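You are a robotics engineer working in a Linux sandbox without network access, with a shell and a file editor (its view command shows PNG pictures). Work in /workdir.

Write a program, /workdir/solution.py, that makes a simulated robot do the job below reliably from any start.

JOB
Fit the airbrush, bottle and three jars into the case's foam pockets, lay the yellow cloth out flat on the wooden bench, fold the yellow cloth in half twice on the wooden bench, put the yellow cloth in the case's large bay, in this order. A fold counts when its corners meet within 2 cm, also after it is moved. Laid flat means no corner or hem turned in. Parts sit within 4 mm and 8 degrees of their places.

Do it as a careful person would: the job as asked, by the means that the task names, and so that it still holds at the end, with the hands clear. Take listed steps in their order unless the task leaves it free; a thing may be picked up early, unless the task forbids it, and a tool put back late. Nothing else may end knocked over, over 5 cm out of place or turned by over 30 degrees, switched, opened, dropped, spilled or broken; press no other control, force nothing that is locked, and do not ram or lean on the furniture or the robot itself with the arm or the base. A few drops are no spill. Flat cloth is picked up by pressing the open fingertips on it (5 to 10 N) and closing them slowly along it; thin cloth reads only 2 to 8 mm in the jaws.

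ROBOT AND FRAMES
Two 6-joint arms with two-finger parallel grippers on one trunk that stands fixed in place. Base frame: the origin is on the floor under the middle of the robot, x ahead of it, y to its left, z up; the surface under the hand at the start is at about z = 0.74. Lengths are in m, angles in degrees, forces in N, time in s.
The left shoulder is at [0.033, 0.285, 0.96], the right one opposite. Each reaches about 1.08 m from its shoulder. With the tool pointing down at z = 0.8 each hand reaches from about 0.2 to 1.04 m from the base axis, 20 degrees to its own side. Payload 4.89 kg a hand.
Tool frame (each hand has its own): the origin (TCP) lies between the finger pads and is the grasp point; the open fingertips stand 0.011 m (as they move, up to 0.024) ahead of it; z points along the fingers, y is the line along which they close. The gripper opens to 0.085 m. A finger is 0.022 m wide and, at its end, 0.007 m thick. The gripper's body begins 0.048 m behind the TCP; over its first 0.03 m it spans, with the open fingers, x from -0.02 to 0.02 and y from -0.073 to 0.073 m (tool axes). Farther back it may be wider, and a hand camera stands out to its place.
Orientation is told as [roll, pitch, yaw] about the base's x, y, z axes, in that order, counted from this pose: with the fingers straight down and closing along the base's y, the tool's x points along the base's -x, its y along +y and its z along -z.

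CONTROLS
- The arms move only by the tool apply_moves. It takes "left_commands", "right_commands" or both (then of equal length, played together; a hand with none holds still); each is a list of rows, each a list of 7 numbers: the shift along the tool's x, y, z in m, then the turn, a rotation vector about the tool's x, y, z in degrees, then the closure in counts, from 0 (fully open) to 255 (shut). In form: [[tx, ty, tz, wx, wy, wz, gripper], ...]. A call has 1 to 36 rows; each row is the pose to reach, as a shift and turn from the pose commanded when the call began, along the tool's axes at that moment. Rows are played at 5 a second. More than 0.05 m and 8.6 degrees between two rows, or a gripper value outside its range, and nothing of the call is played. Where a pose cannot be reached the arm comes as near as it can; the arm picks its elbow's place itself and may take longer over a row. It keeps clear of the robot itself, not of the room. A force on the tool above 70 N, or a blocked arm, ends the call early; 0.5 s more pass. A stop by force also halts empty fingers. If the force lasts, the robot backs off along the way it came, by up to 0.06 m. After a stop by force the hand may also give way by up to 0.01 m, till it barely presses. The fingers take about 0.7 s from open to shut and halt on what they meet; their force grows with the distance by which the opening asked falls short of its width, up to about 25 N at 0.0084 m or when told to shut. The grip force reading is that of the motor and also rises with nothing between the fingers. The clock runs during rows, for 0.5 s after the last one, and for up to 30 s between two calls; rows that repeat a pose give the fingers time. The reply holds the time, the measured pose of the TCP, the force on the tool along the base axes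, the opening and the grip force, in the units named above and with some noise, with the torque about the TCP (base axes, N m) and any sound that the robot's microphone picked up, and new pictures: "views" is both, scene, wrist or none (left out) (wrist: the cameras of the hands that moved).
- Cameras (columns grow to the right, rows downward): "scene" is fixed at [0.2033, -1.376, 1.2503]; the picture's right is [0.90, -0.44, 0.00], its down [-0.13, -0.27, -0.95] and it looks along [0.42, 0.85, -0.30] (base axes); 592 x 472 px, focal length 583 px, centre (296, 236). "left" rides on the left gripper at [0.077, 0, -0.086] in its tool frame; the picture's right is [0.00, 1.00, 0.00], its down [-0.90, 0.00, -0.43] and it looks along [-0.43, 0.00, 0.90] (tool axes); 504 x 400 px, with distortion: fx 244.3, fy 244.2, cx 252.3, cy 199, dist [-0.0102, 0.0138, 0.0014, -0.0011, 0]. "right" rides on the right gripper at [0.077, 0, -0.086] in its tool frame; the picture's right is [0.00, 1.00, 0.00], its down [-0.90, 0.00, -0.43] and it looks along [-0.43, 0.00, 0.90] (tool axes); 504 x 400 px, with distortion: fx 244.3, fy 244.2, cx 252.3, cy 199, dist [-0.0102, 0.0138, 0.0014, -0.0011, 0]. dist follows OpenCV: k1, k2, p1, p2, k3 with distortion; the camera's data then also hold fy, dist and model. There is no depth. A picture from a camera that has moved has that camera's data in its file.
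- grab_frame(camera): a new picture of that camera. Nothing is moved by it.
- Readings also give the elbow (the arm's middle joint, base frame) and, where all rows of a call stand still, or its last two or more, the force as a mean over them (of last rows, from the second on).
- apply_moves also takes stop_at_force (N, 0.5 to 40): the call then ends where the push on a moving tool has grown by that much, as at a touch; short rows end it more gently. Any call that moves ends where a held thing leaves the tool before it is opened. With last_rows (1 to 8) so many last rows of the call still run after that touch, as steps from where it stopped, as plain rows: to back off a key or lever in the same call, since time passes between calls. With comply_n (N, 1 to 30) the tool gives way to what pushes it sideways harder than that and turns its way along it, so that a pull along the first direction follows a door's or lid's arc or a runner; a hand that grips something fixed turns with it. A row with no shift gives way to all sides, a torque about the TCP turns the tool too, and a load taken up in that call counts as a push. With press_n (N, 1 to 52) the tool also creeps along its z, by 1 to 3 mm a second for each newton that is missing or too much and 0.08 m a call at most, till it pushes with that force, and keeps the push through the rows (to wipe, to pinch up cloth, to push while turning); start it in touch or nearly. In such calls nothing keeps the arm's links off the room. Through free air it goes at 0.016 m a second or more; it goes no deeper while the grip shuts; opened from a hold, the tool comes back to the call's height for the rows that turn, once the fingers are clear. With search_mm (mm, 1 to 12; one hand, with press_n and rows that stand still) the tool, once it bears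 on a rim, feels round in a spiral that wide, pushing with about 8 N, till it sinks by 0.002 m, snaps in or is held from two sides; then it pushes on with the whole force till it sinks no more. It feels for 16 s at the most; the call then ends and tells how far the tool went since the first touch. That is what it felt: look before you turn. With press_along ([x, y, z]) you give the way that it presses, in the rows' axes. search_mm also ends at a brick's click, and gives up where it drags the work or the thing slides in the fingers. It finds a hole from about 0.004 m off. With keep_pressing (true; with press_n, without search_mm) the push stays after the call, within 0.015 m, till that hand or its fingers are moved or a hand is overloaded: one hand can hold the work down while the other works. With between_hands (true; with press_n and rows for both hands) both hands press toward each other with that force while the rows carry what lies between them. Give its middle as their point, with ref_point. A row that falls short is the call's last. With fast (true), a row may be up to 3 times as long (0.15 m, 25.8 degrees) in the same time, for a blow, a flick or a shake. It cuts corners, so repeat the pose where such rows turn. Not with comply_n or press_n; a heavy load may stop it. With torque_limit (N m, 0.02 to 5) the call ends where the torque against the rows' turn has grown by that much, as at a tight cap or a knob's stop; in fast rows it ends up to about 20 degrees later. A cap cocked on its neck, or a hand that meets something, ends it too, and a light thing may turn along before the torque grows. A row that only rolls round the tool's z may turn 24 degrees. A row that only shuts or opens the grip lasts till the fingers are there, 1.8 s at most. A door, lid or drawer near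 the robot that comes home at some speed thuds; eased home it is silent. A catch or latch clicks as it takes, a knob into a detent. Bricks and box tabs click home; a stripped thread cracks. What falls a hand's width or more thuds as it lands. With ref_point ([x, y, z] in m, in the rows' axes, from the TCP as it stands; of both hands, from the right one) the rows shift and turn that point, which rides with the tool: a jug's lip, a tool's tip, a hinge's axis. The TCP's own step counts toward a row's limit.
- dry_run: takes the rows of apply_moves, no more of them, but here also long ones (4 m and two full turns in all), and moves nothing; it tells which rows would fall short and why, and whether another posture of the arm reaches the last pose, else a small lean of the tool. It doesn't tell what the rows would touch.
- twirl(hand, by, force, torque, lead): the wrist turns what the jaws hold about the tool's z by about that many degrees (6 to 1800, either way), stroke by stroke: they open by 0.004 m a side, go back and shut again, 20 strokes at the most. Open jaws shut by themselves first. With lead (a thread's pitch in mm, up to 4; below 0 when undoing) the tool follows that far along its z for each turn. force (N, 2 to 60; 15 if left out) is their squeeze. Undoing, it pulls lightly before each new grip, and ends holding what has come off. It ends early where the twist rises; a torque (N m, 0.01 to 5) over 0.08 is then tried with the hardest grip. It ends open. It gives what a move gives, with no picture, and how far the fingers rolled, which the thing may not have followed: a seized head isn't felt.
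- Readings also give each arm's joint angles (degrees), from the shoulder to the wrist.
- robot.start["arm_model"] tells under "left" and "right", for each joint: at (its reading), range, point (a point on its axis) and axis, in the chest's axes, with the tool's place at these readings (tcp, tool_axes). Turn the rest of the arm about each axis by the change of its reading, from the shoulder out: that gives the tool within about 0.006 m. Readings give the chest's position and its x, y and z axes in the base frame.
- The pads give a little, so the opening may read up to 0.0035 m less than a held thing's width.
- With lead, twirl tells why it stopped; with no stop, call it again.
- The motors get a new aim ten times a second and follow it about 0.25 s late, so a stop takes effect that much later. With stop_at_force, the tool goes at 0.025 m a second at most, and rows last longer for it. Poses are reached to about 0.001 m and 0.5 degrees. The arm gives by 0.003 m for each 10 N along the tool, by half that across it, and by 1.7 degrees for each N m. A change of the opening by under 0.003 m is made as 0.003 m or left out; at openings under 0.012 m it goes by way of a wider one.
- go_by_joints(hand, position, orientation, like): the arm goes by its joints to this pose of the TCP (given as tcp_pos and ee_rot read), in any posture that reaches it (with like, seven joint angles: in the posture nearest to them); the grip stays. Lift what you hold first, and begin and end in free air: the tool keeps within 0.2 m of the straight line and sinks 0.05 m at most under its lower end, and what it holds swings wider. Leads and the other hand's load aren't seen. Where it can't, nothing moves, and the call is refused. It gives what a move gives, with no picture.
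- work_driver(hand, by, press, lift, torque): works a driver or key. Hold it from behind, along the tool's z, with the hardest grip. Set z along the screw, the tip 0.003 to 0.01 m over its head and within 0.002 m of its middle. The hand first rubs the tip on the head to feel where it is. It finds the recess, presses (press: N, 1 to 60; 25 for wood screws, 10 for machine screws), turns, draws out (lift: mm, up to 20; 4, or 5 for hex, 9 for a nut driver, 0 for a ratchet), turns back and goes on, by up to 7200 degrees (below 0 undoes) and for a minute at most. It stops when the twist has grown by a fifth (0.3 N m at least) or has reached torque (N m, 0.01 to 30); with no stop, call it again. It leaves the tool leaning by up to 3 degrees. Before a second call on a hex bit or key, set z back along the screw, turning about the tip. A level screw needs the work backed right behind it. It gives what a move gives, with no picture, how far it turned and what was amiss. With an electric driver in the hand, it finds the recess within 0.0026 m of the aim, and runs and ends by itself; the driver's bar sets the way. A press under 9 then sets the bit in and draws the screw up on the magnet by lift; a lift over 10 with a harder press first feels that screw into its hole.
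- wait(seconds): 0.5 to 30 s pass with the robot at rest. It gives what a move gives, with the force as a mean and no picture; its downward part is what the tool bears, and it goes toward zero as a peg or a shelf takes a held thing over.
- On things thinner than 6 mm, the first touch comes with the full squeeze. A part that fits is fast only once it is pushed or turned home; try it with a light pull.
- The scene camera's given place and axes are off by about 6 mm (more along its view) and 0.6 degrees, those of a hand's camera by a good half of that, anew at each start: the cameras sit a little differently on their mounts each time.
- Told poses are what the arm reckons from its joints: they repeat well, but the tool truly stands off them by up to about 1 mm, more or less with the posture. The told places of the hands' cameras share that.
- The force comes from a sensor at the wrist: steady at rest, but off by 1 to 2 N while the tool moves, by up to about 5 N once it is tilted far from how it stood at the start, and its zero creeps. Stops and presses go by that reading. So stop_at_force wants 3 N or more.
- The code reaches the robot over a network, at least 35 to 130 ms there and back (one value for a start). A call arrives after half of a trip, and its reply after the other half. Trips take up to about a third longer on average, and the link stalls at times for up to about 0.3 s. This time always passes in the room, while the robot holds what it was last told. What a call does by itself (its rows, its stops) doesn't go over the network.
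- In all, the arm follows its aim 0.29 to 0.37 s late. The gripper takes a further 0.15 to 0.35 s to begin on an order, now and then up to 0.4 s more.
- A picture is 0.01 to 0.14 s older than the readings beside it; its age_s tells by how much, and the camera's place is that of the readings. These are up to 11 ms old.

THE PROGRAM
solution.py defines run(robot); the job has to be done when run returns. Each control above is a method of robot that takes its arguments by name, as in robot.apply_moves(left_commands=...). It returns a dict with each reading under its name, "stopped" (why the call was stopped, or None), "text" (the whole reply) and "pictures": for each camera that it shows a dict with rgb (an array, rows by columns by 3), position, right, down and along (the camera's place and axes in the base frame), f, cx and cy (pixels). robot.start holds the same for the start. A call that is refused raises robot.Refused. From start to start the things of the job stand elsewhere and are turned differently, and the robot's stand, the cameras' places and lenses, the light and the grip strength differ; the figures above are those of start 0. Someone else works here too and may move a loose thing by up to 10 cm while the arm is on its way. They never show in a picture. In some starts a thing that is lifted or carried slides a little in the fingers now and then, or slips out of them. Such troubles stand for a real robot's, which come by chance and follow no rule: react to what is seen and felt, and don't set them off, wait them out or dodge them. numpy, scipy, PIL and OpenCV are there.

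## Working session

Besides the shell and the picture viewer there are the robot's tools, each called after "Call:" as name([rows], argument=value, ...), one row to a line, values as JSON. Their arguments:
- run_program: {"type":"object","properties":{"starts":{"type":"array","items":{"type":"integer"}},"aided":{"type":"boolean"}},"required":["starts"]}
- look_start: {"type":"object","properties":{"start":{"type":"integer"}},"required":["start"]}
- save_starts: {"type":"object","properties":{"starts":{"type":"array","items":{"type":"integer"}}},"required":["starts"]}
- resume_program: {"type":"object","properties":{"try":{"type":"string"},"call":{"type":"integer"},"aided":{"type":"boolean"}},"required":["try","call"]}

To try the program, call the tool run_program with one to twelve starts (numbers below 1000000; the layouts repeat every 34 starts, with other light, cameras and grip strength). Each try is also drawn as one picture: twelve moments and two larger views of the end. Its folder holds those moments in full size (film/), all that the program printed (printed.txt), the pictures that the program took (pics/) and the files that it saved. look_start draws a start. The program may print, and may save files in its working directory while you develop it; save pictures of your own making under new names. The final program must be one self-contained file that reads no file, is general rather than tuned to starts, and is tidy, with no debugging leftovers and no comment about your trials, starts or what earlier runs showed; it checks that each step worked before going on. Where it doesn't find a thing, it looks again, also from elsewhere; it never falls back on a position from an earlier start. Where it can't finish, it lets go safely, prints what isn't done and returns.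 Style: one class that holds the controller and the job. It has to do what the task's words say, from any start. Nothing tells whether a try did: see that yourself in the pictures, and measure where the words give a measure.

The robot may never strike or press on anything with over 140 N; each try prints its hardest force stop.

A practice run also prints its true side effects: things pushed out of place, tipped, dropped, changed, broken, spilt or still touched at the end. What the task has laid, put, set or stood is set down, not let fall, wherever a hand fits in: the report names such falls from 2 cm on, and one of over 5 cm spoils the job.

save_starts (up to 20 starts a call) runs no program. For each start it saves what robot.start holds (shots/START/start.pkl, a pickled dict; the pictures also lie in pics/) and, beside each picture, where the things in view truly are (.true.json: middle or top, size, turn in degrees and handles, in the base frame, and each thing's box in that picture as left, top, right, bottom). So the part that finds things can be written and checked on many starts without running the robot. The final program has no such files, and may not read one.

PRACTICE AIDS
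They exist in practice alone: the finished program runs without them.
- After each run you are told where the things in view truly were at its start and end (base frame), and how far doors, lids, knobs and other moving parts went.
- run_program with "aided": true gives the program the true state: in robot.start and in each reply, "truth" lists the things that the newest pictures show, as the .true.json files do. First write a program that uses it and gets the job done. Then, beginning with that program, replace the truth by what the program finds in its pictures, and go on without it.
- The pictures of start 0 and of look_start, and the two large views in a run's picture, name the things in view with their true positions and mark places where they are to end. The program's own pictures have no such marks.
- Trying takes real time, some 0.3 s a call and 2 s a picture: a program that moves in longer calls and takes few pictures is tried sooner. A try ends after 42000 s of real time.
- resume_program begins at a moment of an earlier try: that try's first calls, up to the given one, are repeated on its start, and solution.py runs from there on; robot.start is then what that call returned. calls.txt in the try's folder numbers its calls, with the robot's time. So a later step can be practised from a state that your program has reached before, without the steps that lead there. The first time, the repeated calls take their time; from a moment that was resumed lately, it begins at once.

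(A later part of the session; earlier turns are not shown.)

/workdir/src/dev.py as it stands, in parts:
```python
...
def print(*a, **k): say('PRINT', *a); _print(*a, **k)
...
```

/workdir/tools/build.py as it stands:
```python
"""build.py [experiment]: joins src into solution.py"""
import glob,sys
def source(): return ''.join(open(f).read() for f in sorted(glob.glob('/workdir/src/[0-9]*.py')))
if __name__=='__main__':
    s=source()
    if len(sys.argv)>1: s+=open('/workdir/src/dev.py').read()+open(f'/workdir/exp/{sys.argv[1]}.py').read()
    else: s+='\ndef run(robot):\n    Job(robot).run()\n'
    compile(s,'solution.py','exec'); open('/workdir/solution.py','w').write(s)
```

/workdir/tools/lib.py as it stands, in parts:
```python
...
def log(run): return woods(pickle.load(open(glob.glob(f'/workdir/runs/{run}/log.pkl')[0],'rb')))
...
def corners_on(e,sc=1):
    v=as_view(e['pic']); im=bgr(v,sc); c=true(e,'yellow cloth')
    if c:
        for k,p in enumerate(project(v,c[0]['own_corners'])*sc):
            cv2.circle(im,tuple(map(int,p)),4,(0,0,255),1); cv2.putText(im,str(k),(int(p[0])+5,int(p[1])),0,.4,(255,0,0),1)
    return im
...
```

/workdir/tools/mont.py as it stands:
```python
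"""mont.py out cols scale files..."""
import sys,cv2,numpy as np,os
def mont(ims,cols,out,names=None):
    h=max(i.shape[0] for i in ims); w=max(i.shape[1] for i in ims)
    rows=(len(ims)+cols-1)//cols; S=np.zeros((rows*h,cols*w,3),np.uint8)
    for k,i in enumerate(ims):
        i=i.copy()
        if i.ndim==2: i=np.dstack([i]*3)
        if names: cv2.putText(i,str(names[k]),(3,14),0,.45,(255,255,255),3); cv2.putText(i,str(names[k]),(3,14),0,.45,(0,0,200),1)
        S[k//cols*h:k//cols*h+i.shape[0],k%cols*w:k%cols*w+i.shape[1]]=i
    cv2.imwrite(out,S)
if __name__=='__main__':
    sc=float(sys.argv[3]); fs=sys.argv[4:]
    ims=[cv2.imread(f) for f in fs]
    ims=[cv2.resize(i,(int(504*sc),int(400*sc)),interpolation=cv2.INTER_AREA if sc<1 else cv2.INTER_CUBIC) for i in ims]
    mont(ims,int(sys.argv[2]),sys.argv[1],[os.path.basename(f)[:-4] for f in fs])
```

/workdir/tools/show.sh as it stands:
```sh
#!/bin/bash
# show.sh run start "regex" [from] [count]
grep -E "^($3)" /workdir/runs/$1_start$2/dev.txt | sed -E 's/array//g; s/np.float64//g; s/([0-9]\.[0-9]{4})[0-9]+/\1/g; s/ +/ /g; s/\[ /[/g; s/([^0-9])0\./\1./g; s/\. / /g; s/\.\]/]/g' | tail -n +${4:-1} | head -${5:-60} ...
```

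```bash
cd /workdir; cat tools/lib.py tools/fake.py tools/dry.py; cat src/07_edges.py src/08_things.py
```

```text
import pickle,json,sys,glob,os
sys.path.insert(0,'/workdir/tools')
from mont import mont
import build
exec(build.source())
def log(run): return woods(pickle.load(open(glob.glob(f'/workdir/runs/{run}/log.pkl')[0],'rb')))
def bgr(v,sc=1):
    im=np.ascontiguousarray(v.rgb[...,::-1]); return im if sc==1 else cv2.resize(im,None,fx=sc,fy=sc,interpolation=cv2.INTER_AREA if sc<1 else cv2.INTER_CUBIC)
def true(e,name): return [o for o in (e['truth'] or []) if o['name']==name]
def corners_on(e,sc=1):
    v=as_view(e['pic']); im=bgr(v,sc); c=true(e,'yellow cloth')
    if c:
        for k,p in enumerate(project(v,c[0]['own_corners'])*sc):
            cv2.circle(im,tuple(map(int,p)),4,(0,0,255),1); cv2.putText(im,str(k),(int(p[0])+5,int(p[1])),0,.4,(255,0,0),1)
    return im
def topview(e,mid,half=.22,res=.001,z=.742,mark=True):
    v=as_view(e['pic']); n=int(2*half/res); u=(np.arange(n)-n/2)*res
    P=np.stack(np.broadcast_arrays(mid[0]-u[:,None],mid[1]-u[None,:],z),-1); px=project(v,P).astype(np.float32)
    im=cv2.remap(bgr(v),px[...,0],px[...,1],cv2.INTER_CUBIC); c=true(e,'yellow cloth')
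    if c and mark:
        for k,p in enumerate(c[0]['own_corners']):
            q=(int(n/2-(p[1]-mid[1])/res),int(n/2-(p[0]-mid[0])/res)); cv2.circle(im,q,3,(0,0,255),1); cv2.putText(im,f'{k}:{round((p[2]-.74)*1000)}',(q[0]+4,q[1]-3),0,.35,(255,0,0),1)
    return im
def cloth_top(e,half=.22,res=.0012): return topview(e,true(e,'yellow cloth')[0]['centre'],half,res)
def rect(v,mid,yaw,hx,hy,res,z):
    """top view in a frame: x right, y up"""
    x=np.arange(-hx,hx,res); y=np.arange(hy,-hy,-res); X,Y=np.meshgrid(x,y)
    P=at_height(mid,z)+X[...,None]*toward(yaw)+Y[...,None]*toward(yaw+90); px=project(v,P).astype(np.float32)
    return cv2.remap(bgr(v),px[...,0],px[...,1],cv2.INTER_CUBIC)
def gamma(im,g=.6): return (255*(im/255.)**g).astype(np.uint8)

def rpose(r,h): return np.array(r[h+'_tcp_pos']),tool(*r[h+'_ee_rot'])
def mounts(s):
    f=f'/workdir/v/mount{s}.pkl'
    if not os.path.exists(f):
        st=pickle.load(open(f'/workdir/shots/{s}/start.pkl','rb')); M={'scene':np.zeros(6)}
        for h in HANDS:
            v=in_tool_axes(as_view(st['pictures'][h]),rpose(st,h)); V=[v]
            if s<12: V+=[Record(**{**vars(v),'rgb':e['pic']['rgb']}) for e in log(f'009_start{s}') if e['cam']==h and e['tag']=='survey']
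            M[h],q=mount_error(V); M[h+'q']=q
        pickle.dump(M,open(f,'wb'))
    return pickle.load(open(f,'rb'))
def things(s): return json.load(open(f'/workdir/shots/{s}/pics/000_scene.true.json'))['things']
def cview(e,s):
    v=add_colours(remounted(as_view(e['pic']),mounts(s%34)[e['cam']] if s<24 else np.zeros(6)),e['wood']); h=e['cam']
    if h!='scene':
        p,R=rpose(e['reading'],h); hide(v,[p+b@R.T for b in gripper_bodies(e['reading'][h+'_gripper_width'])])
    return v
def draw_part(im,v,part,col=(0,255,0),sc=1):
    for c,(P,W) in part_outline(part.kind,part.R.T@(v.origin-part.p)).items():
        for p in (project(v,part.p+P@part.R.T)+.5)*sc-.5: cv2.circle(im,tuple(np.round(np.clip(p,-9,3000)).astype(int).tolist()),0,col,-1)
_add=add_colours
def add_colours(v,wood=None): return _add(v,wood if wood is not None else wood_colour([v],.74))
def woods(L):
    W={}
    for h in HANDS+('scene',):
        V=[e for e in L if e['cam']==h and ('survey' in e['tag'] or 'calib' in e['tag'] or h=='scene')][:3] or [e for e in L if e['cam']==h and e['reading'][h+'_tcp_pos'][2]>1.0][:3]
        if not V: continue
        vs=[as_view(e['pic']) for e in V]
        for v,e in zip(vs,V):
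            if h!='scene': p,R=rpose(e['reading'],h); hide(v,[p+b@R.T for b in gripper_bodies(e['reading'][h+'_gripper_width'])])
        W[h]=wood_colour(vs,.74)
    for e in L: e['wood']=W.get(e['cam'])
    return L
def lview(e):
    v=add_colours(remounted(as_view(e['pic']),e.get('mount',np.zeros(6))),e['wood']); h=e['cam']
    if h!='scene':
        p,R=rpose(e['reading'],h); hide(v,[p+b@R.T for b in gripper_bodies(e['reading'][h+'_gripper_width'])])
    return v
def crop(im,c,w,h):
    im=cv2.copyMakeBorder(im,h,h,w,w,cv2.BORDER_CONSTANT); c=np.clip(np.round(c).astype(int),0,[im.shape[1]-2*w,im.shape[0]-2*h]); return im[c[1]+h//2:c[1]+h//2+h,c[0]+w//2:c[0]+w//2+w]
mm=lambda v:np.round(1000*np.asarray(v,float),1)
def true_part(kind,o):
    c=np.array(o['centre']); return Record(kind=kind,p=c-kind.length/2*UP,R=np.eye(3))
"""Runs solution.py against a kinematic stand-in (no physics) to catch slips in the code."""
import pickle,json,sys,os,numpy as np
from scipy.spatial.transform import Rotation as Ro
class Fake:
    class Refused(Exception): pass
    def __init__(s,n,pics=None):
        s.start=pickle.load(open(f'/workdir/shots/{n}/start.pkl','rb')); s.start['truth']=json.load(open(f'/workdir/shots/{n}/pics/000_scene.true.json'))['things']
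        s.r={k:v for k,v in s.start.items() if k not in('pictures','arm_model')}; s.r['text']=''; s.r['stopped']=None
    def apply_moves(s,left_commands=None,right_commands=None,fast=False,**k):
        D=np.diag([-1.,1,-1])
        for h,c in(('left',left_commands),('right',right_commands)):
            if c is None: continue
            a=np.array([[0]*7]+c); m=3 if fast else 1
            assert len(c)<=36 and np.linalg.norm(np.diff(a[:,:3],axis=0),axis=1).max()<=.05*m,('step',np.linalg.norm(np.diff(a[:,:3],axis=0),axis=1).max())
            rs=Ro.from_rotvec(a[:,3:6],degrees=True); t=np.degrees((rs[:-1].inv()*rs[1:]).magnitude()).max(); assert t<=8.6*m,('turn',t)
            R=Ro.from_euler('xyz',s.r[h+'_ee_rot'],degrees=True).as_matrix()@D
            s.r[h+'_tcp_pos']=(s.r[h+'_tcp_pos']+R@a[-1,:3]).round(4).tolist()
            s.r[h+'_ee_rot']=Ro.from_matrix(R@rs[-1].as_matrix()@D).as_euler('xyz',degrees=True).round(1).tolist()
            s.r[h+'_gripper_width']=round(max(.0853*(1-a[-1,6]/255),.002),4); n=len(c)
        s.r['clock']+=n*.2+.6
        return dict(s.r)
    def wait(s,seconds): s.r['clock']+=seconds; return dict(s.r)
    def grab_frame(s,camera): return dict(pictures=s.start['pictures'],truth=s.start['truth'],text='',stopped=None)
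import sys,os,runpy
sys.path.insert(0,'/workdir/tools'); from fake import Fake
for s in sys.argv[1:]:
    d=f'/tmp/f_start{s}'; os.makedirs(d,exist_ok=True); os.chdir(d)
    g=runpy.run_path('/workdir/solution.py'); J=g['Job']; np=g['np']
    J.hanging_length=lambda s,h:.38
    J.hanging_shape=lambda s,h,L:np.array([[x,y,z] for x in np.arange(-.06,.06,.003) for y in(0,.003) for z in np.arange(.3,.39,.003) if abs(x)<.39-z])
    F=Fake(int(s)%34); c=[o for o in F.start["truth"] if o["name"]=="yellow cloth"][0]; m=c["centre"]; c["own_corners"]=[[m[0]+a*.165,m[1]+b*.165,.741] for a,b in((1,1),(1,-1),(-1,-1),(-1,1))]; c["lies_open"]=1; g["run"](F); t=open('dev.txt').read()
    import re; lee=[float(x) for x in re.findall(r'lee (\S+)',t)]
    print('\n',s,len(lee),[(k,l) for k,l in enumerate(lee) if l<.005],[l for l in t.split('\n') if 'plan' in l][:2], t[-600:] if 'Traceback' in t else '')
def along_lines(lines, step):
    """Points spread along straight lines, with the lines' directions there."""
    points, ways = [], []
    for a, b in np.asarray(lines, float):
        count = max(int(norm(b - a) / step), 1)
        points.append(a + (b - a) * (np.arange(count)[:, None] + 0.5) / count)
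        ways.append(np.tile(unit(b - a), (count, 1)))
    return np.vstack(points), np.vstack(ways)


def edge_normals(view, points, ways):
    """Pixels of points on edges, and the directions square to the edges, to the right of their ways in the picture."""
    pixels = project(view, points)
    run = project(view, points + 1e-4 * ways) - pixels
    return pixels, run[:, ::-1] * [-1, 1] / np.maximum(np.linalg.norm(run, axis=1, keepdims=True), 1e-9)


def edges_near(image, pixels, normals, reach, signed=True):
    """Where, within reach along each normal, the image rises most steeply, and how steeply."""
    steps = np.arange(-reach - 1.5, reach + 1.6, 0.5)
    profile = sample(image, pixels[:, None] + steps[:, None] * normals[:, None], np.nan)
    rise = profile[:, 4:] - profile[:, :-4]
    rise = np.where(np.isnan(rise).any(axis=1, keepdims=True), 0, rise if signed else np.abs(rise))
    rows, k = np.arange(len(rise)), 1 + np.argmax(rise[:, 1:-1] * (1 - 0.3 * (steps[3:-3] / reach) ** 2), axis=1)
    before, peak, after = rise[rows, k - 1], rise[rows, k], rise[rows, k + 1]
    offset = steps[k + 2] + 0.25 * np.clip((after - before) / np.maximum(2 * peak - before - after, 1e-6), -1, 1)
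    return pixels + offset[:, None] * normals, peak * ((peak >= before) & (peak >= after))


def fit_edges(model, guess, spread, reaches, faint, signed=True):
    """Fits a model to edges in pictures, starting from a guess that is good to about the spread.

    For given numbers, the model gives one (view, image, points, ways) for each picture. The result holds the numbers
    and, for each point, whether an edge was found right there."""
    guess, spread = np.asarray(guess, float), np.asarray(spread, float)
    shift = np.zeros(len(guess))
    pixels = lambda x: np.vstack([project(view, points) for view, _, points, _ in model(guess + x * spread)])
    for reach in reaches:
        found = []
        for view, image, points, ways in model(guess + shift * spread):
            here, normals = edge_normals(view, points, ways)
            found.append((normals, *edges_near(image, here, normals, reach, signed)))
        normals, targets, strength = (np.concatenate(column) for column in zip(*found))
        here = pixels(shift)
        slopes = np.column_stack([((pixels(shift + 0.01 * e) - here) * normals).sum(axis=1) / 0.01 for e in np.eye(len(guess))])
        wanted, step = ((targets - here) * normals).sum(axis=1), np.zeros(len(guess))
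        for scale in np.geomspace(reach, 0.4, 6):
            weight = np.clip(strength / faint - 1, 0, 1) / (1 + ((wanted - slopes @ step) / scale) ** 2) ** 2
            step = np.linalg.solve(slopes.T @ (slopes * weight[:, None]) + np.eye(len(guess)), slopes.T @ (weight * wanted) - shift)
        shift = shift + step
    misfit = wanted - slopes @ step
    return Record(numbers=guess + shift * spread, hits=(strength > faint) & (np.abs(misfit) < 0.8), misfit=misfit)


def remounted(view, error):
    """The view, with its camera shifted and turned by an error in its own axes."""
    return Record(**{**vars(view), "origin": view.origin + view.axes @ error[:3],
                     "axes": view.axes @ Rotation.from_rotvec(error[3:]).as_matrix()})


def mount_error(views):
    """How far a hand's camera sits off its told place, from views (in tool axes) of the open gripper."""
    points, ways = along_lines(GRIPPER_EDGES, 0.002)
    points, ways = np.vstack([points, points * [1, -1, 1]]), np.vstack([ways, ways * [-1, 1, -1]])
    greys = [cv2.GaussianBlur(view.rgb[..., 1].astype(np.float32), (0, 0), 0.6) for view in views]
    blurred = np.mean([np.log(cv2.GaussianBlur(grey, (0, 0), 1.5) + 10) for grey in greys], axis=0)
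    shifts = np.mgrid[-0.01:0.0101:0.001, -0.01:0.0101:0.001, -0.018:0.0181:0.0015].reshape(3, -1).T
    pixels = project(views[0], points - (shifts @ views[0].axes.T)[:, None])
    across = 2.5 * edge_normals(views[0], points, ways)[1]
    rise = sample(blurred, pixels + across, np.nan) - sample(blurred, pixels - across, np.nan)
    best = shifts[np.nan_to_num(np.clip(rise, -0.2, 0.6)).sum(axis=1).argmax()]
    fit = fit_edges(lambda error: [(remounted(view, error), grey, points, ways) for view, grey in zip(views, greys)],
                    [*best, 0, 0, 0], [0.003, 0.003, 0.005, 0.001, 0.001, 0.001], (5, 3, 2, 2), faint=8)
    return fit.numbers, fit.hits.mean()


def in_tool_axes(view, pose):
    origin, axes = relative(pose, (view.origin, view.axes))
    return Record(**{**vars(view), "origin": origin, "axes": axes})


def from_above(views, mark, z, grid):
    """The mean, over the views, of what mark gives for each pixel, on a level grid; NaN where none of them sees it."""
    points = grid + z * UP
    total, weights = 0.0, 0.0
    for view in views:
        pixels, line = project(view, points), points - view.origin
        weight = (sample(view.seen, pixels) > 0.99) * (line @ view.axes[:, 2] > 0.02) * (line[..., 2] ** 2 / (line ** 2).sum(axis=-1)) ** 3
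        total, weights = total + weight * sample(mark(view), pixels), weights + weight
    return np.where(weights > 0.01, total / np.maximum(weights, 1e-6), np.nan)


def best_match(maps, stencils, yaws, grid):
    """Where and how turned stencils, functions of level points, fit maps on a grid best; also the fit, up to 1."""
    offsets = np.stack(np.mgrid[-60:61, -60:61], axis=-1) * MAP_STEP
    best = (-np.inf,)
    for yaw in yaws:
        kernels = [stencil(*(offsets @ turn(UP, yaw)[:2, :2]).T).T.astype(np.float32) for stencil in stencils]
        score = sum(cv2.filter2D(np.nan_to_num(m).astype(np.float32), -1, k, borderType=cv2.BORDER_CONSTANT) for m, k in zip(maps, kernels))
        fit = score.max() / sum(np.maximum(k, 0).sum() for k in kernels)
        if fit > best[0]:
            best = (fit, grid[np.unravel_index(score.argmax(), score.shape)], yaw)
    return best


def within(x, y, size, margin=0.0):
    return (np.abs(x) < size[0] / 2 + margin) & (np.abs(y) < size[1] / 2 + margin)


def framed(size):
    """A stencil that is 1 on a rectangle and -1 on a frame round it."""
    return lambda x, y: 2.0 * within(x, y, size) - within(x, y, size, 0.02)


def find_bench(views, top):
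    grid = np.stack(np.mgrid[0:1.5:MAP_STEP, -0.9:1.0:MAP_STEP, 0:1], axis=-1)[:, :, 0]
    wood = np.nan_to_num(from_above(views, lambda view: tinted(view, "wood") - 0.3, top, grid))
    score = cv2.blur(wood, tuple(int(side / MAP_STEP) for side in BENCH_SIZE[::-1]), borderType=cv2.BORDER_CONSTANT)
    middle, half = grid[np.unravel_index(score.argmax(), score.shape)], np.array(BENCH_SIZE) / 2
    bench = Record(near=middle[0] - half[0], far=middle[0] + half[0], right=middle[1] - half[1], left=middle[1] + half[1])
    bench.grid = np.stack(np.mgrid[bench.near:bench.far:MAP_STEP, bench.right:bench.left:MAP_STEP, 0:1], axis=-1)[:, :, 0]
    return bench


def find_board(views, top, grid):
    grey = from_above(views, lambda view: tinted(view, "grey") * (view.light > 0.42) - 0.5 * tinted(view, "wood"), top + 0.008, grid)
    fit, middle, yaw = best_match([grey], [framed(BOARD_SIZE)], range(0, 180, 3), grid)
    return box_at(middle, yaw, BOARD_SIZE, top + BOARD_SIZE[2]) if fit > 0.35 else None


def find_heap(views, mark, top, height, grid):
    """A box round the largest patch of one colour."""
    found = patches(closed(np.nan_to_num(from_above(views, mark, top + 0.02, grid)) > 0.4, 2), 150)
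    if not found:
        return None
    middle, size, yaw = cv2.minAreaRect((1000 * grid[found[0]][:, :2]).astype(np.float32))
    return box_at(np.array(middle) / 1000, yaw, np.array(size) / 1000, top + height, 0.0004 * min(size))


def spot_case(views, top, grid):
    """The case's place and turn to a centimetre and a few degrees, or None."""
    dull = lambda view: np.maximum(tinted(view, "case"), tinted(view, "grey")) * (view.light < 0.68)
    maps = [from_above(views, lambda view: np.maximum(dull(view), tinted(view, "orange")) - 0.5 * tinted(view, "wood"), top + 0.024, grid),
            from_above(views, lambda view: tinted(view, "case") - tinted(view, "grey") - tinted(view, "orange"), top + 0.02, grid)]
    halves = lambda x, y: 0.5 * within(x, y, CASE_SIZE) * np.sign(y - BAY_MIDDLE[1] + BAY_SIZE[1] / 2)
    fit, middle, yaw = best_match(maps, [framed(CASE_SIZE), halves], range(0, 360, 4), grid)
    return np.array([middle[0], middle[1], yaw]) if fit > 0.3 else None


def case_boxes(frame):
    """The case's floor, foam and walls."""
    wide, long, high = CASE_SIZE
    split = BAY_MIDDLE[1] - BAY_SIZE[1] / 2
    pieces = [(0, 0, wide, long, BAY_MIDDLE[2]), (0, (split - long / 2) / 2, wide, split + long / 2, FOAM_TOP)]
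    pieces += [(0, y, wide, 0.004, high) for y in (0.002 - long / 2, split - 0.002, long / 2 - 0.002)]
    pieces += [(x, 0, 0.004, long, high) for x in (0.002 - wide / 2, wide / 2 - 0.002)]
    p, R = frame
    return [box_at(p + R @ [x, y, 0], heading(R[:, 0]), size, p[2] + top) for x, y, *size, top in pieces]


def case_outline(eye):
    """The edges, seen from the eye, where the case meets the bench and the foam meets the pockets' floors."""
    corners = np.array([(-1, -1), (1, -1), (1, 1), (-1, 1)]) * CASE_SIZE[:2] / 2
    circles = [[(x, y) + radius * toward(-a)[:2] / 0.994 for a in range(0, 360, 15)] for x, y, radius in ROUND_POCKETS]
    points, ways = [], []
    for loop, step, low, high in [(corners, 0.008, 0, CASE_SIZE[2])] + [(p, 0.004, POCKET_FLOOR, FOAM_TOP) for p in circles + [AIRBRUSH_POCKET]]:
        loop = np.c_[loop, np.zeros(len(loop))]
        p, w = along_lines(np.stack([loop, np.roll(loop, -1, axis=0)], axis=1), step)
        p[:, 2] = np.where(((eye - p) * np.cross(w, UP)).sum(axis=1) > 0, low, high)
        points.append(p)
        ways.append(w)
    return np.vstack(points), np.vstack(ways)


def fit_case(views, top, guess, reaches):
    """The case's place and turn, to under a millimetre, and the share of its edges in view that were found."""
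    frame = lambda x: (np.array([x[0], x[1], top]), turn(UP, x[2]))
    p, R = frame(guess)
    outlines = [case_outline(R.T @ (view.origin - p)) for view in views]
    images = [np.where(view.seen, cv2.GaussianBlur(view.rgb[..., 0] - view.rgb[..., 2].astype(np.float32), (0, 0), 0.6), np.nan) for view in views]

    def model(x):
        p, R = frame(x)
        return [(view, image, p + points @ R.T, ways @ R.T) for view, image, (points, ways) in zip(views, images, outlines)]

    fit = fit_edges(model, guess, [0.01, 0.01, 4], reaches, faint=4)
    in_view = sum((sample(view.seen, project(view, points)) > 0.99).sum() for view, _, points, _ in model(fit.numbers))
    return fit.numbers, fit.hits.sum() / (in_view + 20)
```

```bash
cd /workdir; cat tools/t_shape.py; cat tools/mont.py; for s in 12 148 46; do W=220 tools/show.sh 008 $s "AIR|bite|tri|LAID|PINCH|STRETCH|FOLD|CARRY|SET|TIME" 1 40; echo; done
```

```text
exec(open('/workdir/tools/lib.py').read()); import time
def shape_picture(e,v,half=.24,res=.0019,z=.742):
    c=true(e,'yellow cloth')[0]; mid=np.array(c['centre']); S=cloth_shape([v],z,mid); B=bounds(S); n=2*half/res
    im=topview(e,mid,half,res,z); px=lambda p:(int(n/2-(p[1]-mid[1])/res),int(n/2-(p[0]-mid[0])/res))
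    for p,s in zip(S.rim[::3],S.sure[::3]): cv2.circle(im,px(p),0,(255,0,0) if s else (0,0,255),-1)
    for t in tips(S): cv2.line(im,px(t.p),px(t.p+.02*t.out),(0,120,0),1); cv2.putText(im,f'{t.angle:.0f}/{t.flaw*1e3:.0f}',tuple(np.add(px(t.p-.03*t.out),(-20,0)).tolist()),0,.35,(0,0,0),1)
    cv2.putText(im,f"{mm(B.size).round().astype(int)} +{B.excess*1e3:.0f} -{B.lack*1e3:.0f} {mm(B.blunt).round().astype(int)}",(2,int(n)-4),0,.4,(255,255,255),1)
    return im,S,B,c
if __name__=='__main__':
    ims=[];names=[]
    for r in sorted(glob.glob('/workdir/runs/'+sys.argv[1])):
        L=pickle.load(open(r+'/log.pkl','rb')); W={}
        for i,e in enumerate(L):
            if e['tag'] in sys.argv[2].split(',') and i>int(sys.argv[3]):
                e['wood']=W.setdefault(e['cam'],wood_colour([as_view(e['pic'])],.74) if 0 else None)
                v=as_view(e['pic']); p,R=rpose(e['reading'],e['cam']); hide(v,[p+b@R.T for b in gripper_bodies(.085)]); w=Record(**vars(v)); w.seen=v.seen&(tints(v)[1]>np.percentile(tints(v)[1],2)+.35)
                v=add_colours(v,wood_colour([w],.74)); im,S,B,c=shape_picture(e,v); ims.append(im); names.append(f"{r.split('runs/')[1].replace('_start',' ')} {i} {c['lies_open']}")
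    mont(ims[:24],6,'/workdir/v/a.png',names)
"""mont.py out cols scale files..."""
import sys,cv2,numpy as np,os
def mont(ims,cols,out,names=None):
    h=max(i.shape[0] for i in ims); w=max(i.shape[1] for i in ims)
    rows=(len(ims)+cols-1)//cols; S=np.zeros((rows*h,cols*w,3),np.uint8)
    for k,i in enumerate(ims):
        i=i.copy()
        if i.ndim==2: i=np.dstack([i]*3)
        if names: cv2.putText(i,str(names[k]),(3,14),0,.45,(255,255,255),3); cv2.putText(i,str(names[k]),(3,14),0,.45,(0,0,200),1)
        S[k//cols*h:k//cols*h+i.shape[0],k%cols*w:k%cols*w+i.shape[1]]=i
    cv2.imwrite(out,S)
if __name__=='__main__':
    sc=float(sys.argv[3]); fs=sys.argv[4:]
    ims=[cv2.imread(f) for f in fs]
    ims=[cv2.resize(i,(int(504*sc),int(400*sc)),interpolation=cv2.INTER_AREA if sc<1 else cv2.INTER_CUBIC) for i in ims]
    mont(ims,int(sys.argv[2]),sys.argv[1],[os.path.basename(f)[:-4] for f in fs])
bite True .0029
AIR 0 len .3249 .374 true low [.054 -.064 .387] held (1, .023) .0029
AIR hold (([.043, -.056, .349]), ([-.643, -.766,  ])) True .0019 (3, .035) [.035 -.003 .003]
AIR 1 len .3949 .381 true low [-.08 -.011 .389] held (3, .036) .0019
AIR hold (([-.067, -.003, .356]), ([-.174, -.985,  ])) True .0019 (1, .032) [.031 -.002 .008]
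AIR span .3471 [(3, .035), (1, .03)] -.2457
tri plan [.525 -.015 .74 ] -180 .0508
LAID .5 [.278 .333 .303 .269 .064 .408] [.001 .005 .002 .015]
PINCH V 0 (2, 1) [.0024, .0019] [([-.011, -.015, -.035]), ([-.024, .012, -.045])]
STRETCH .2991 .3071 [-.256 -.056 -.036 -.31 ] [.765 -.015 .74 ] 0 .0370
LAID .93 [.284 .327 .337 .309 .442 .445] [.001 .001 .001 .001]
PINCH V 1 (2, 1) [.0, .0024] [([-.063, -.008, -.044]), ([-.034, -.007, -.045])]
LAID .91 [.303 .319 .327 .335 .466 .441] [.001 .001 .001 .001]
PINCH V 2 (2, 1) [.0032, .0024] [([-.001, .002, -.023]), ([- , -.004, -.025])]
STRETCH .2552 .2642 [-.311 -.025 -.023 -.295] [.795 -.015 .74 ] 0 .0370
LAID .95 [.307 .291 .323 .336 .46 .427] [.001 .001 .001 .001]
PINCH V 0 (3, 0) [.0024, .0024] [([-.007, .015, -.04 ]), ([-.007, -.016, -.039])]
STRETCH .3049 .3115 [-.04 -.295 -.304 -.04 ] [.51 - .74] -180 5.5511e-17
LAID 1.0 [.331 .329 .329 .336 .468 .469] [.001 .001 .001 .001]
FOLD 0 [.0024, .0024] [-.176 -.168 -.169 -.176] [-.008 -.004 .006 -.001]
FOLD1 [   .002 .007 -.002 .335 .009 -.004 .338 -.001 -.002]
FOLD 0 [.0032] [-.179 -.189 -.191 -.181] [.007 .026 .005 -.025]
FOLD2 [   -.003 .057  -.023 .032  -.016 .02  ]
CARRY 0 .0056 [-.232 -.032 -.026 -.025] .2444
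SET [   -.015 .062 -.001 -.038 .052 -.001 -.021 .042 -.001]

bite True .0029
AIR 0 len .3599 .346 true low [.071 -.049 .388] held (1, .026) .0029
AIR hold (([.071, -.002, .324]), ([.866, -.5 ,  ])) True .0019 (0, .08) [-.064 .016 .046]
AIR 1 len .3799 .36 true low [-.068 .037 .376] held (3, .098) .0019
AIR hold (([-.084, .022, .338]), ([-.866, -.5 ,  ])) True .0019 (1, .043) [.026 .012 .032]
AIR 2 len .3799 .357 true low [-.055 -.003 .402] held (1, .045) .0019
AIR hold (([-.045, -.048, .332]), ([-., -1., ])) True .0024 (2, .074) [-.041 .033 .052]
AIR 3 len .3049 .354 true low [-.011 -.053 .361] held (3, .09) .0024
AIR hold (([.009, -.05 , .332]), ([.94 , -.342,  ])) True .0019 (1, .036) [.021 .001 .03 ]
AIR 4 len .3899 .388 true low [-.077 -.022 .413] held (1, .035) .0019
AIR hold (([-.054, -.051, .363]), ([-., -1., ])) True .0019 (3, .063) [.036 -.008 .051]
AIR span .3520 [(3, .064), (1, .032)] -.1981
tri plan [.525 -.015 .74 ] -180 .0508
LAID .56 [.296 .295 .18 .334 .156 .414] [.001 .017 .006 .001]
PINCH V 1 (3, 0) [.0029, .0019] [([-.013, .002, -.04 ]), ([-.008, -.009, -.04 ])]
STRETCH .2447 .2505 [-.039 -.33 -.303 -.041] [.78 -.015 .74 ] 0 .0370
LAID .99 [.307 .328 .334 .325 .446 .468] [.001 .005 .001 .001]
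PINCH V 2 (3, 0) [.0029, .0029] [([-.001,  , -.025]), ([-.001, .002, -.024])]
STRETCH .2602 .2647 [-.024 -.281 -.306 -.024] [.795 -.015 .74 ] 0 .0370
LAID .98 [.309 .328 .317 .311 .447 .447] [.001 .005 .001 .001]
PINCH V 0 (2, 1) [.0024, .0024] [([-.008, .017, -.038]), ([-.011, -.019, -.038])]
STRETCH .2986 .3015 [-.305 -.038 -.039 -.299] [.51 - .74] -180 5.5511e-17
LAID 1.0 [.333 .335 .323 .32 .47 .457] [.001 .005 .001 .003]
FOLD 0 [.0024, .0024] [-.172 -.175 -.174 -.162] [.004 .002 -.005 .001]
FOLD1 [    -.005 .006 .333 -.004 .011 .32 .014 .009]
FOLD 0 [.0043] [-.171 -.172 -.166 -.16 ] [.015 .015 -.022 -.017]
FOLD2 [   .011 .001 -.001 -.005 -.004 .011 .011 .009 .013]
CARRY 1 .0056 [-.011 -.02 -.01 -.006] .0209
SET [   .023 -.012 .002 -.044 -.023 .001 -.015 .006 .005]

bite True .0019
AIR 0 len .4349 .403 true low [.021 -.002 .449] held (1, .037) .0019
AIR hold (([.03 , -.038, .381]), ([.342, -.94 ,  ])) False .0 (0, .1) [-.071 -.056 .043]
AIR 1 len .4049 .412 true low [.048 -.022 .449] held (1, .039) .0019
AIR hold (([.052, -.019, .387]), ([.643, -.766,  ])) True .0019 (3, .067) [.053 -.01 .04 ]
AIR span .3699 [(3, .063), (1, .048)] -.2374
tri plan [.705 -.075 .74 ] -50 .0555
LAID .43 [.278 .195 .318 .25 .106 .379] [.003 .015 .022 .01 ]
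```

View /workdir/start0/pics/000_scene.png

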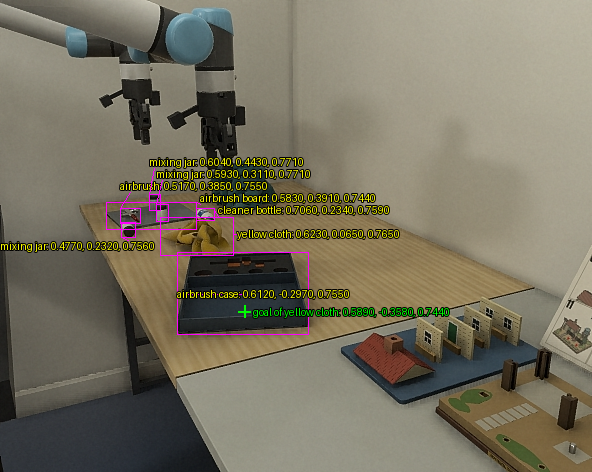

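```bash
cd /workdir; rm -f v/a.png; cat > /tmp/a.py <<'E'
exec(open('/workdir/tools/lib.py').read())
ims=[];names=[]
for r in ['008_start12','008_start148','008_start46']:
    L=pickle.load(open(f'/workdir/runs/{r}/log.pkl','rb'))
    print(r,[(i,e['cam'][0],e['tag'][:14]) for i,e in enumerate(L)][:24], L[0].keys())
    idx=[i for i,e in enumerate(L) if e['tag']=='' and e['cam']!='scene'][:8]
    for i in idx: ims.append(corners_on(L[i],.75)); names.append(f'{r[9:]} {i}')
mont(ims,4,'/workdir/v/a.png',names)
E
python3 /tmp/a.py
```

```text
008_start12 [(0, 'l', 'heap'), (1, 's', ''), (2, 'l', ''), (3, 'l', ''), (4, 'l', ''), (5, 'l', ''), (6, 'l', 'took'), (7, 's', ''), (8, 'r', ''), (9, 'r', ''), (10, 'r', ''), (11, 'r', ''), (12, 'r', 'took'), (13, 's', 'diag'), (14, 'l', 'laid'), (15, 'l', 'pinched'), (16, 'r', 'pinched'), (17, 's', 'stretched'), (18, 'l', 'dragged'), (19, 'l', 'laid'), (20, 'l', 'pinched'), (21, 'r', 'pinched'), (22, 'r', 'laid'), (23, 'l', 'pinched')] dict_keys(['cam', 'tag', 'pic', 'truth', 'reading'])
008_start148 [(0, 'l', 'heap'), (1, 's', ''), (2, 'l', ''), (3, 'l', ''), (4, 'l', ''), (5, 'l', ''), (6, 'l', 'took'), (7, 's', ''), (8, 'r', ''), (9, 'r', ''), (10, 'r', ''), (11, 'r', ''), (12, 'r', 'took'), (13, 's', ''), (14, 'l', ''), (15, 'l', ''), (16, 'l', ''), (17, 'l', ''), (18, 'l', 'took'), (19, 's', ''), (20, 'r', ''), (21, 'r', ''), (22, 'r', ''), (23, 'r', '')] dict_keys(['cam', 'tag', 'pic', 'truth', 'reading'])
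008_start46 [(0, 'l', 'heap'), (1, 's', ''), (2, 'l', ''), (3, 'l', ''), (4, 'l', ''), (5, 'l', ''), (6, 'l', 'took'), (7, 's', ''), (8, 'l', ''), (9, 'l', ''), (10, 'l', ''), (11, 'l', ''), (12, 'l', 'took'), (13, 's', 'diag'), (14, 'l', 'laid')] dict_keys(['cam', 'tag', 'pic', 'truth', 'reading'])
```

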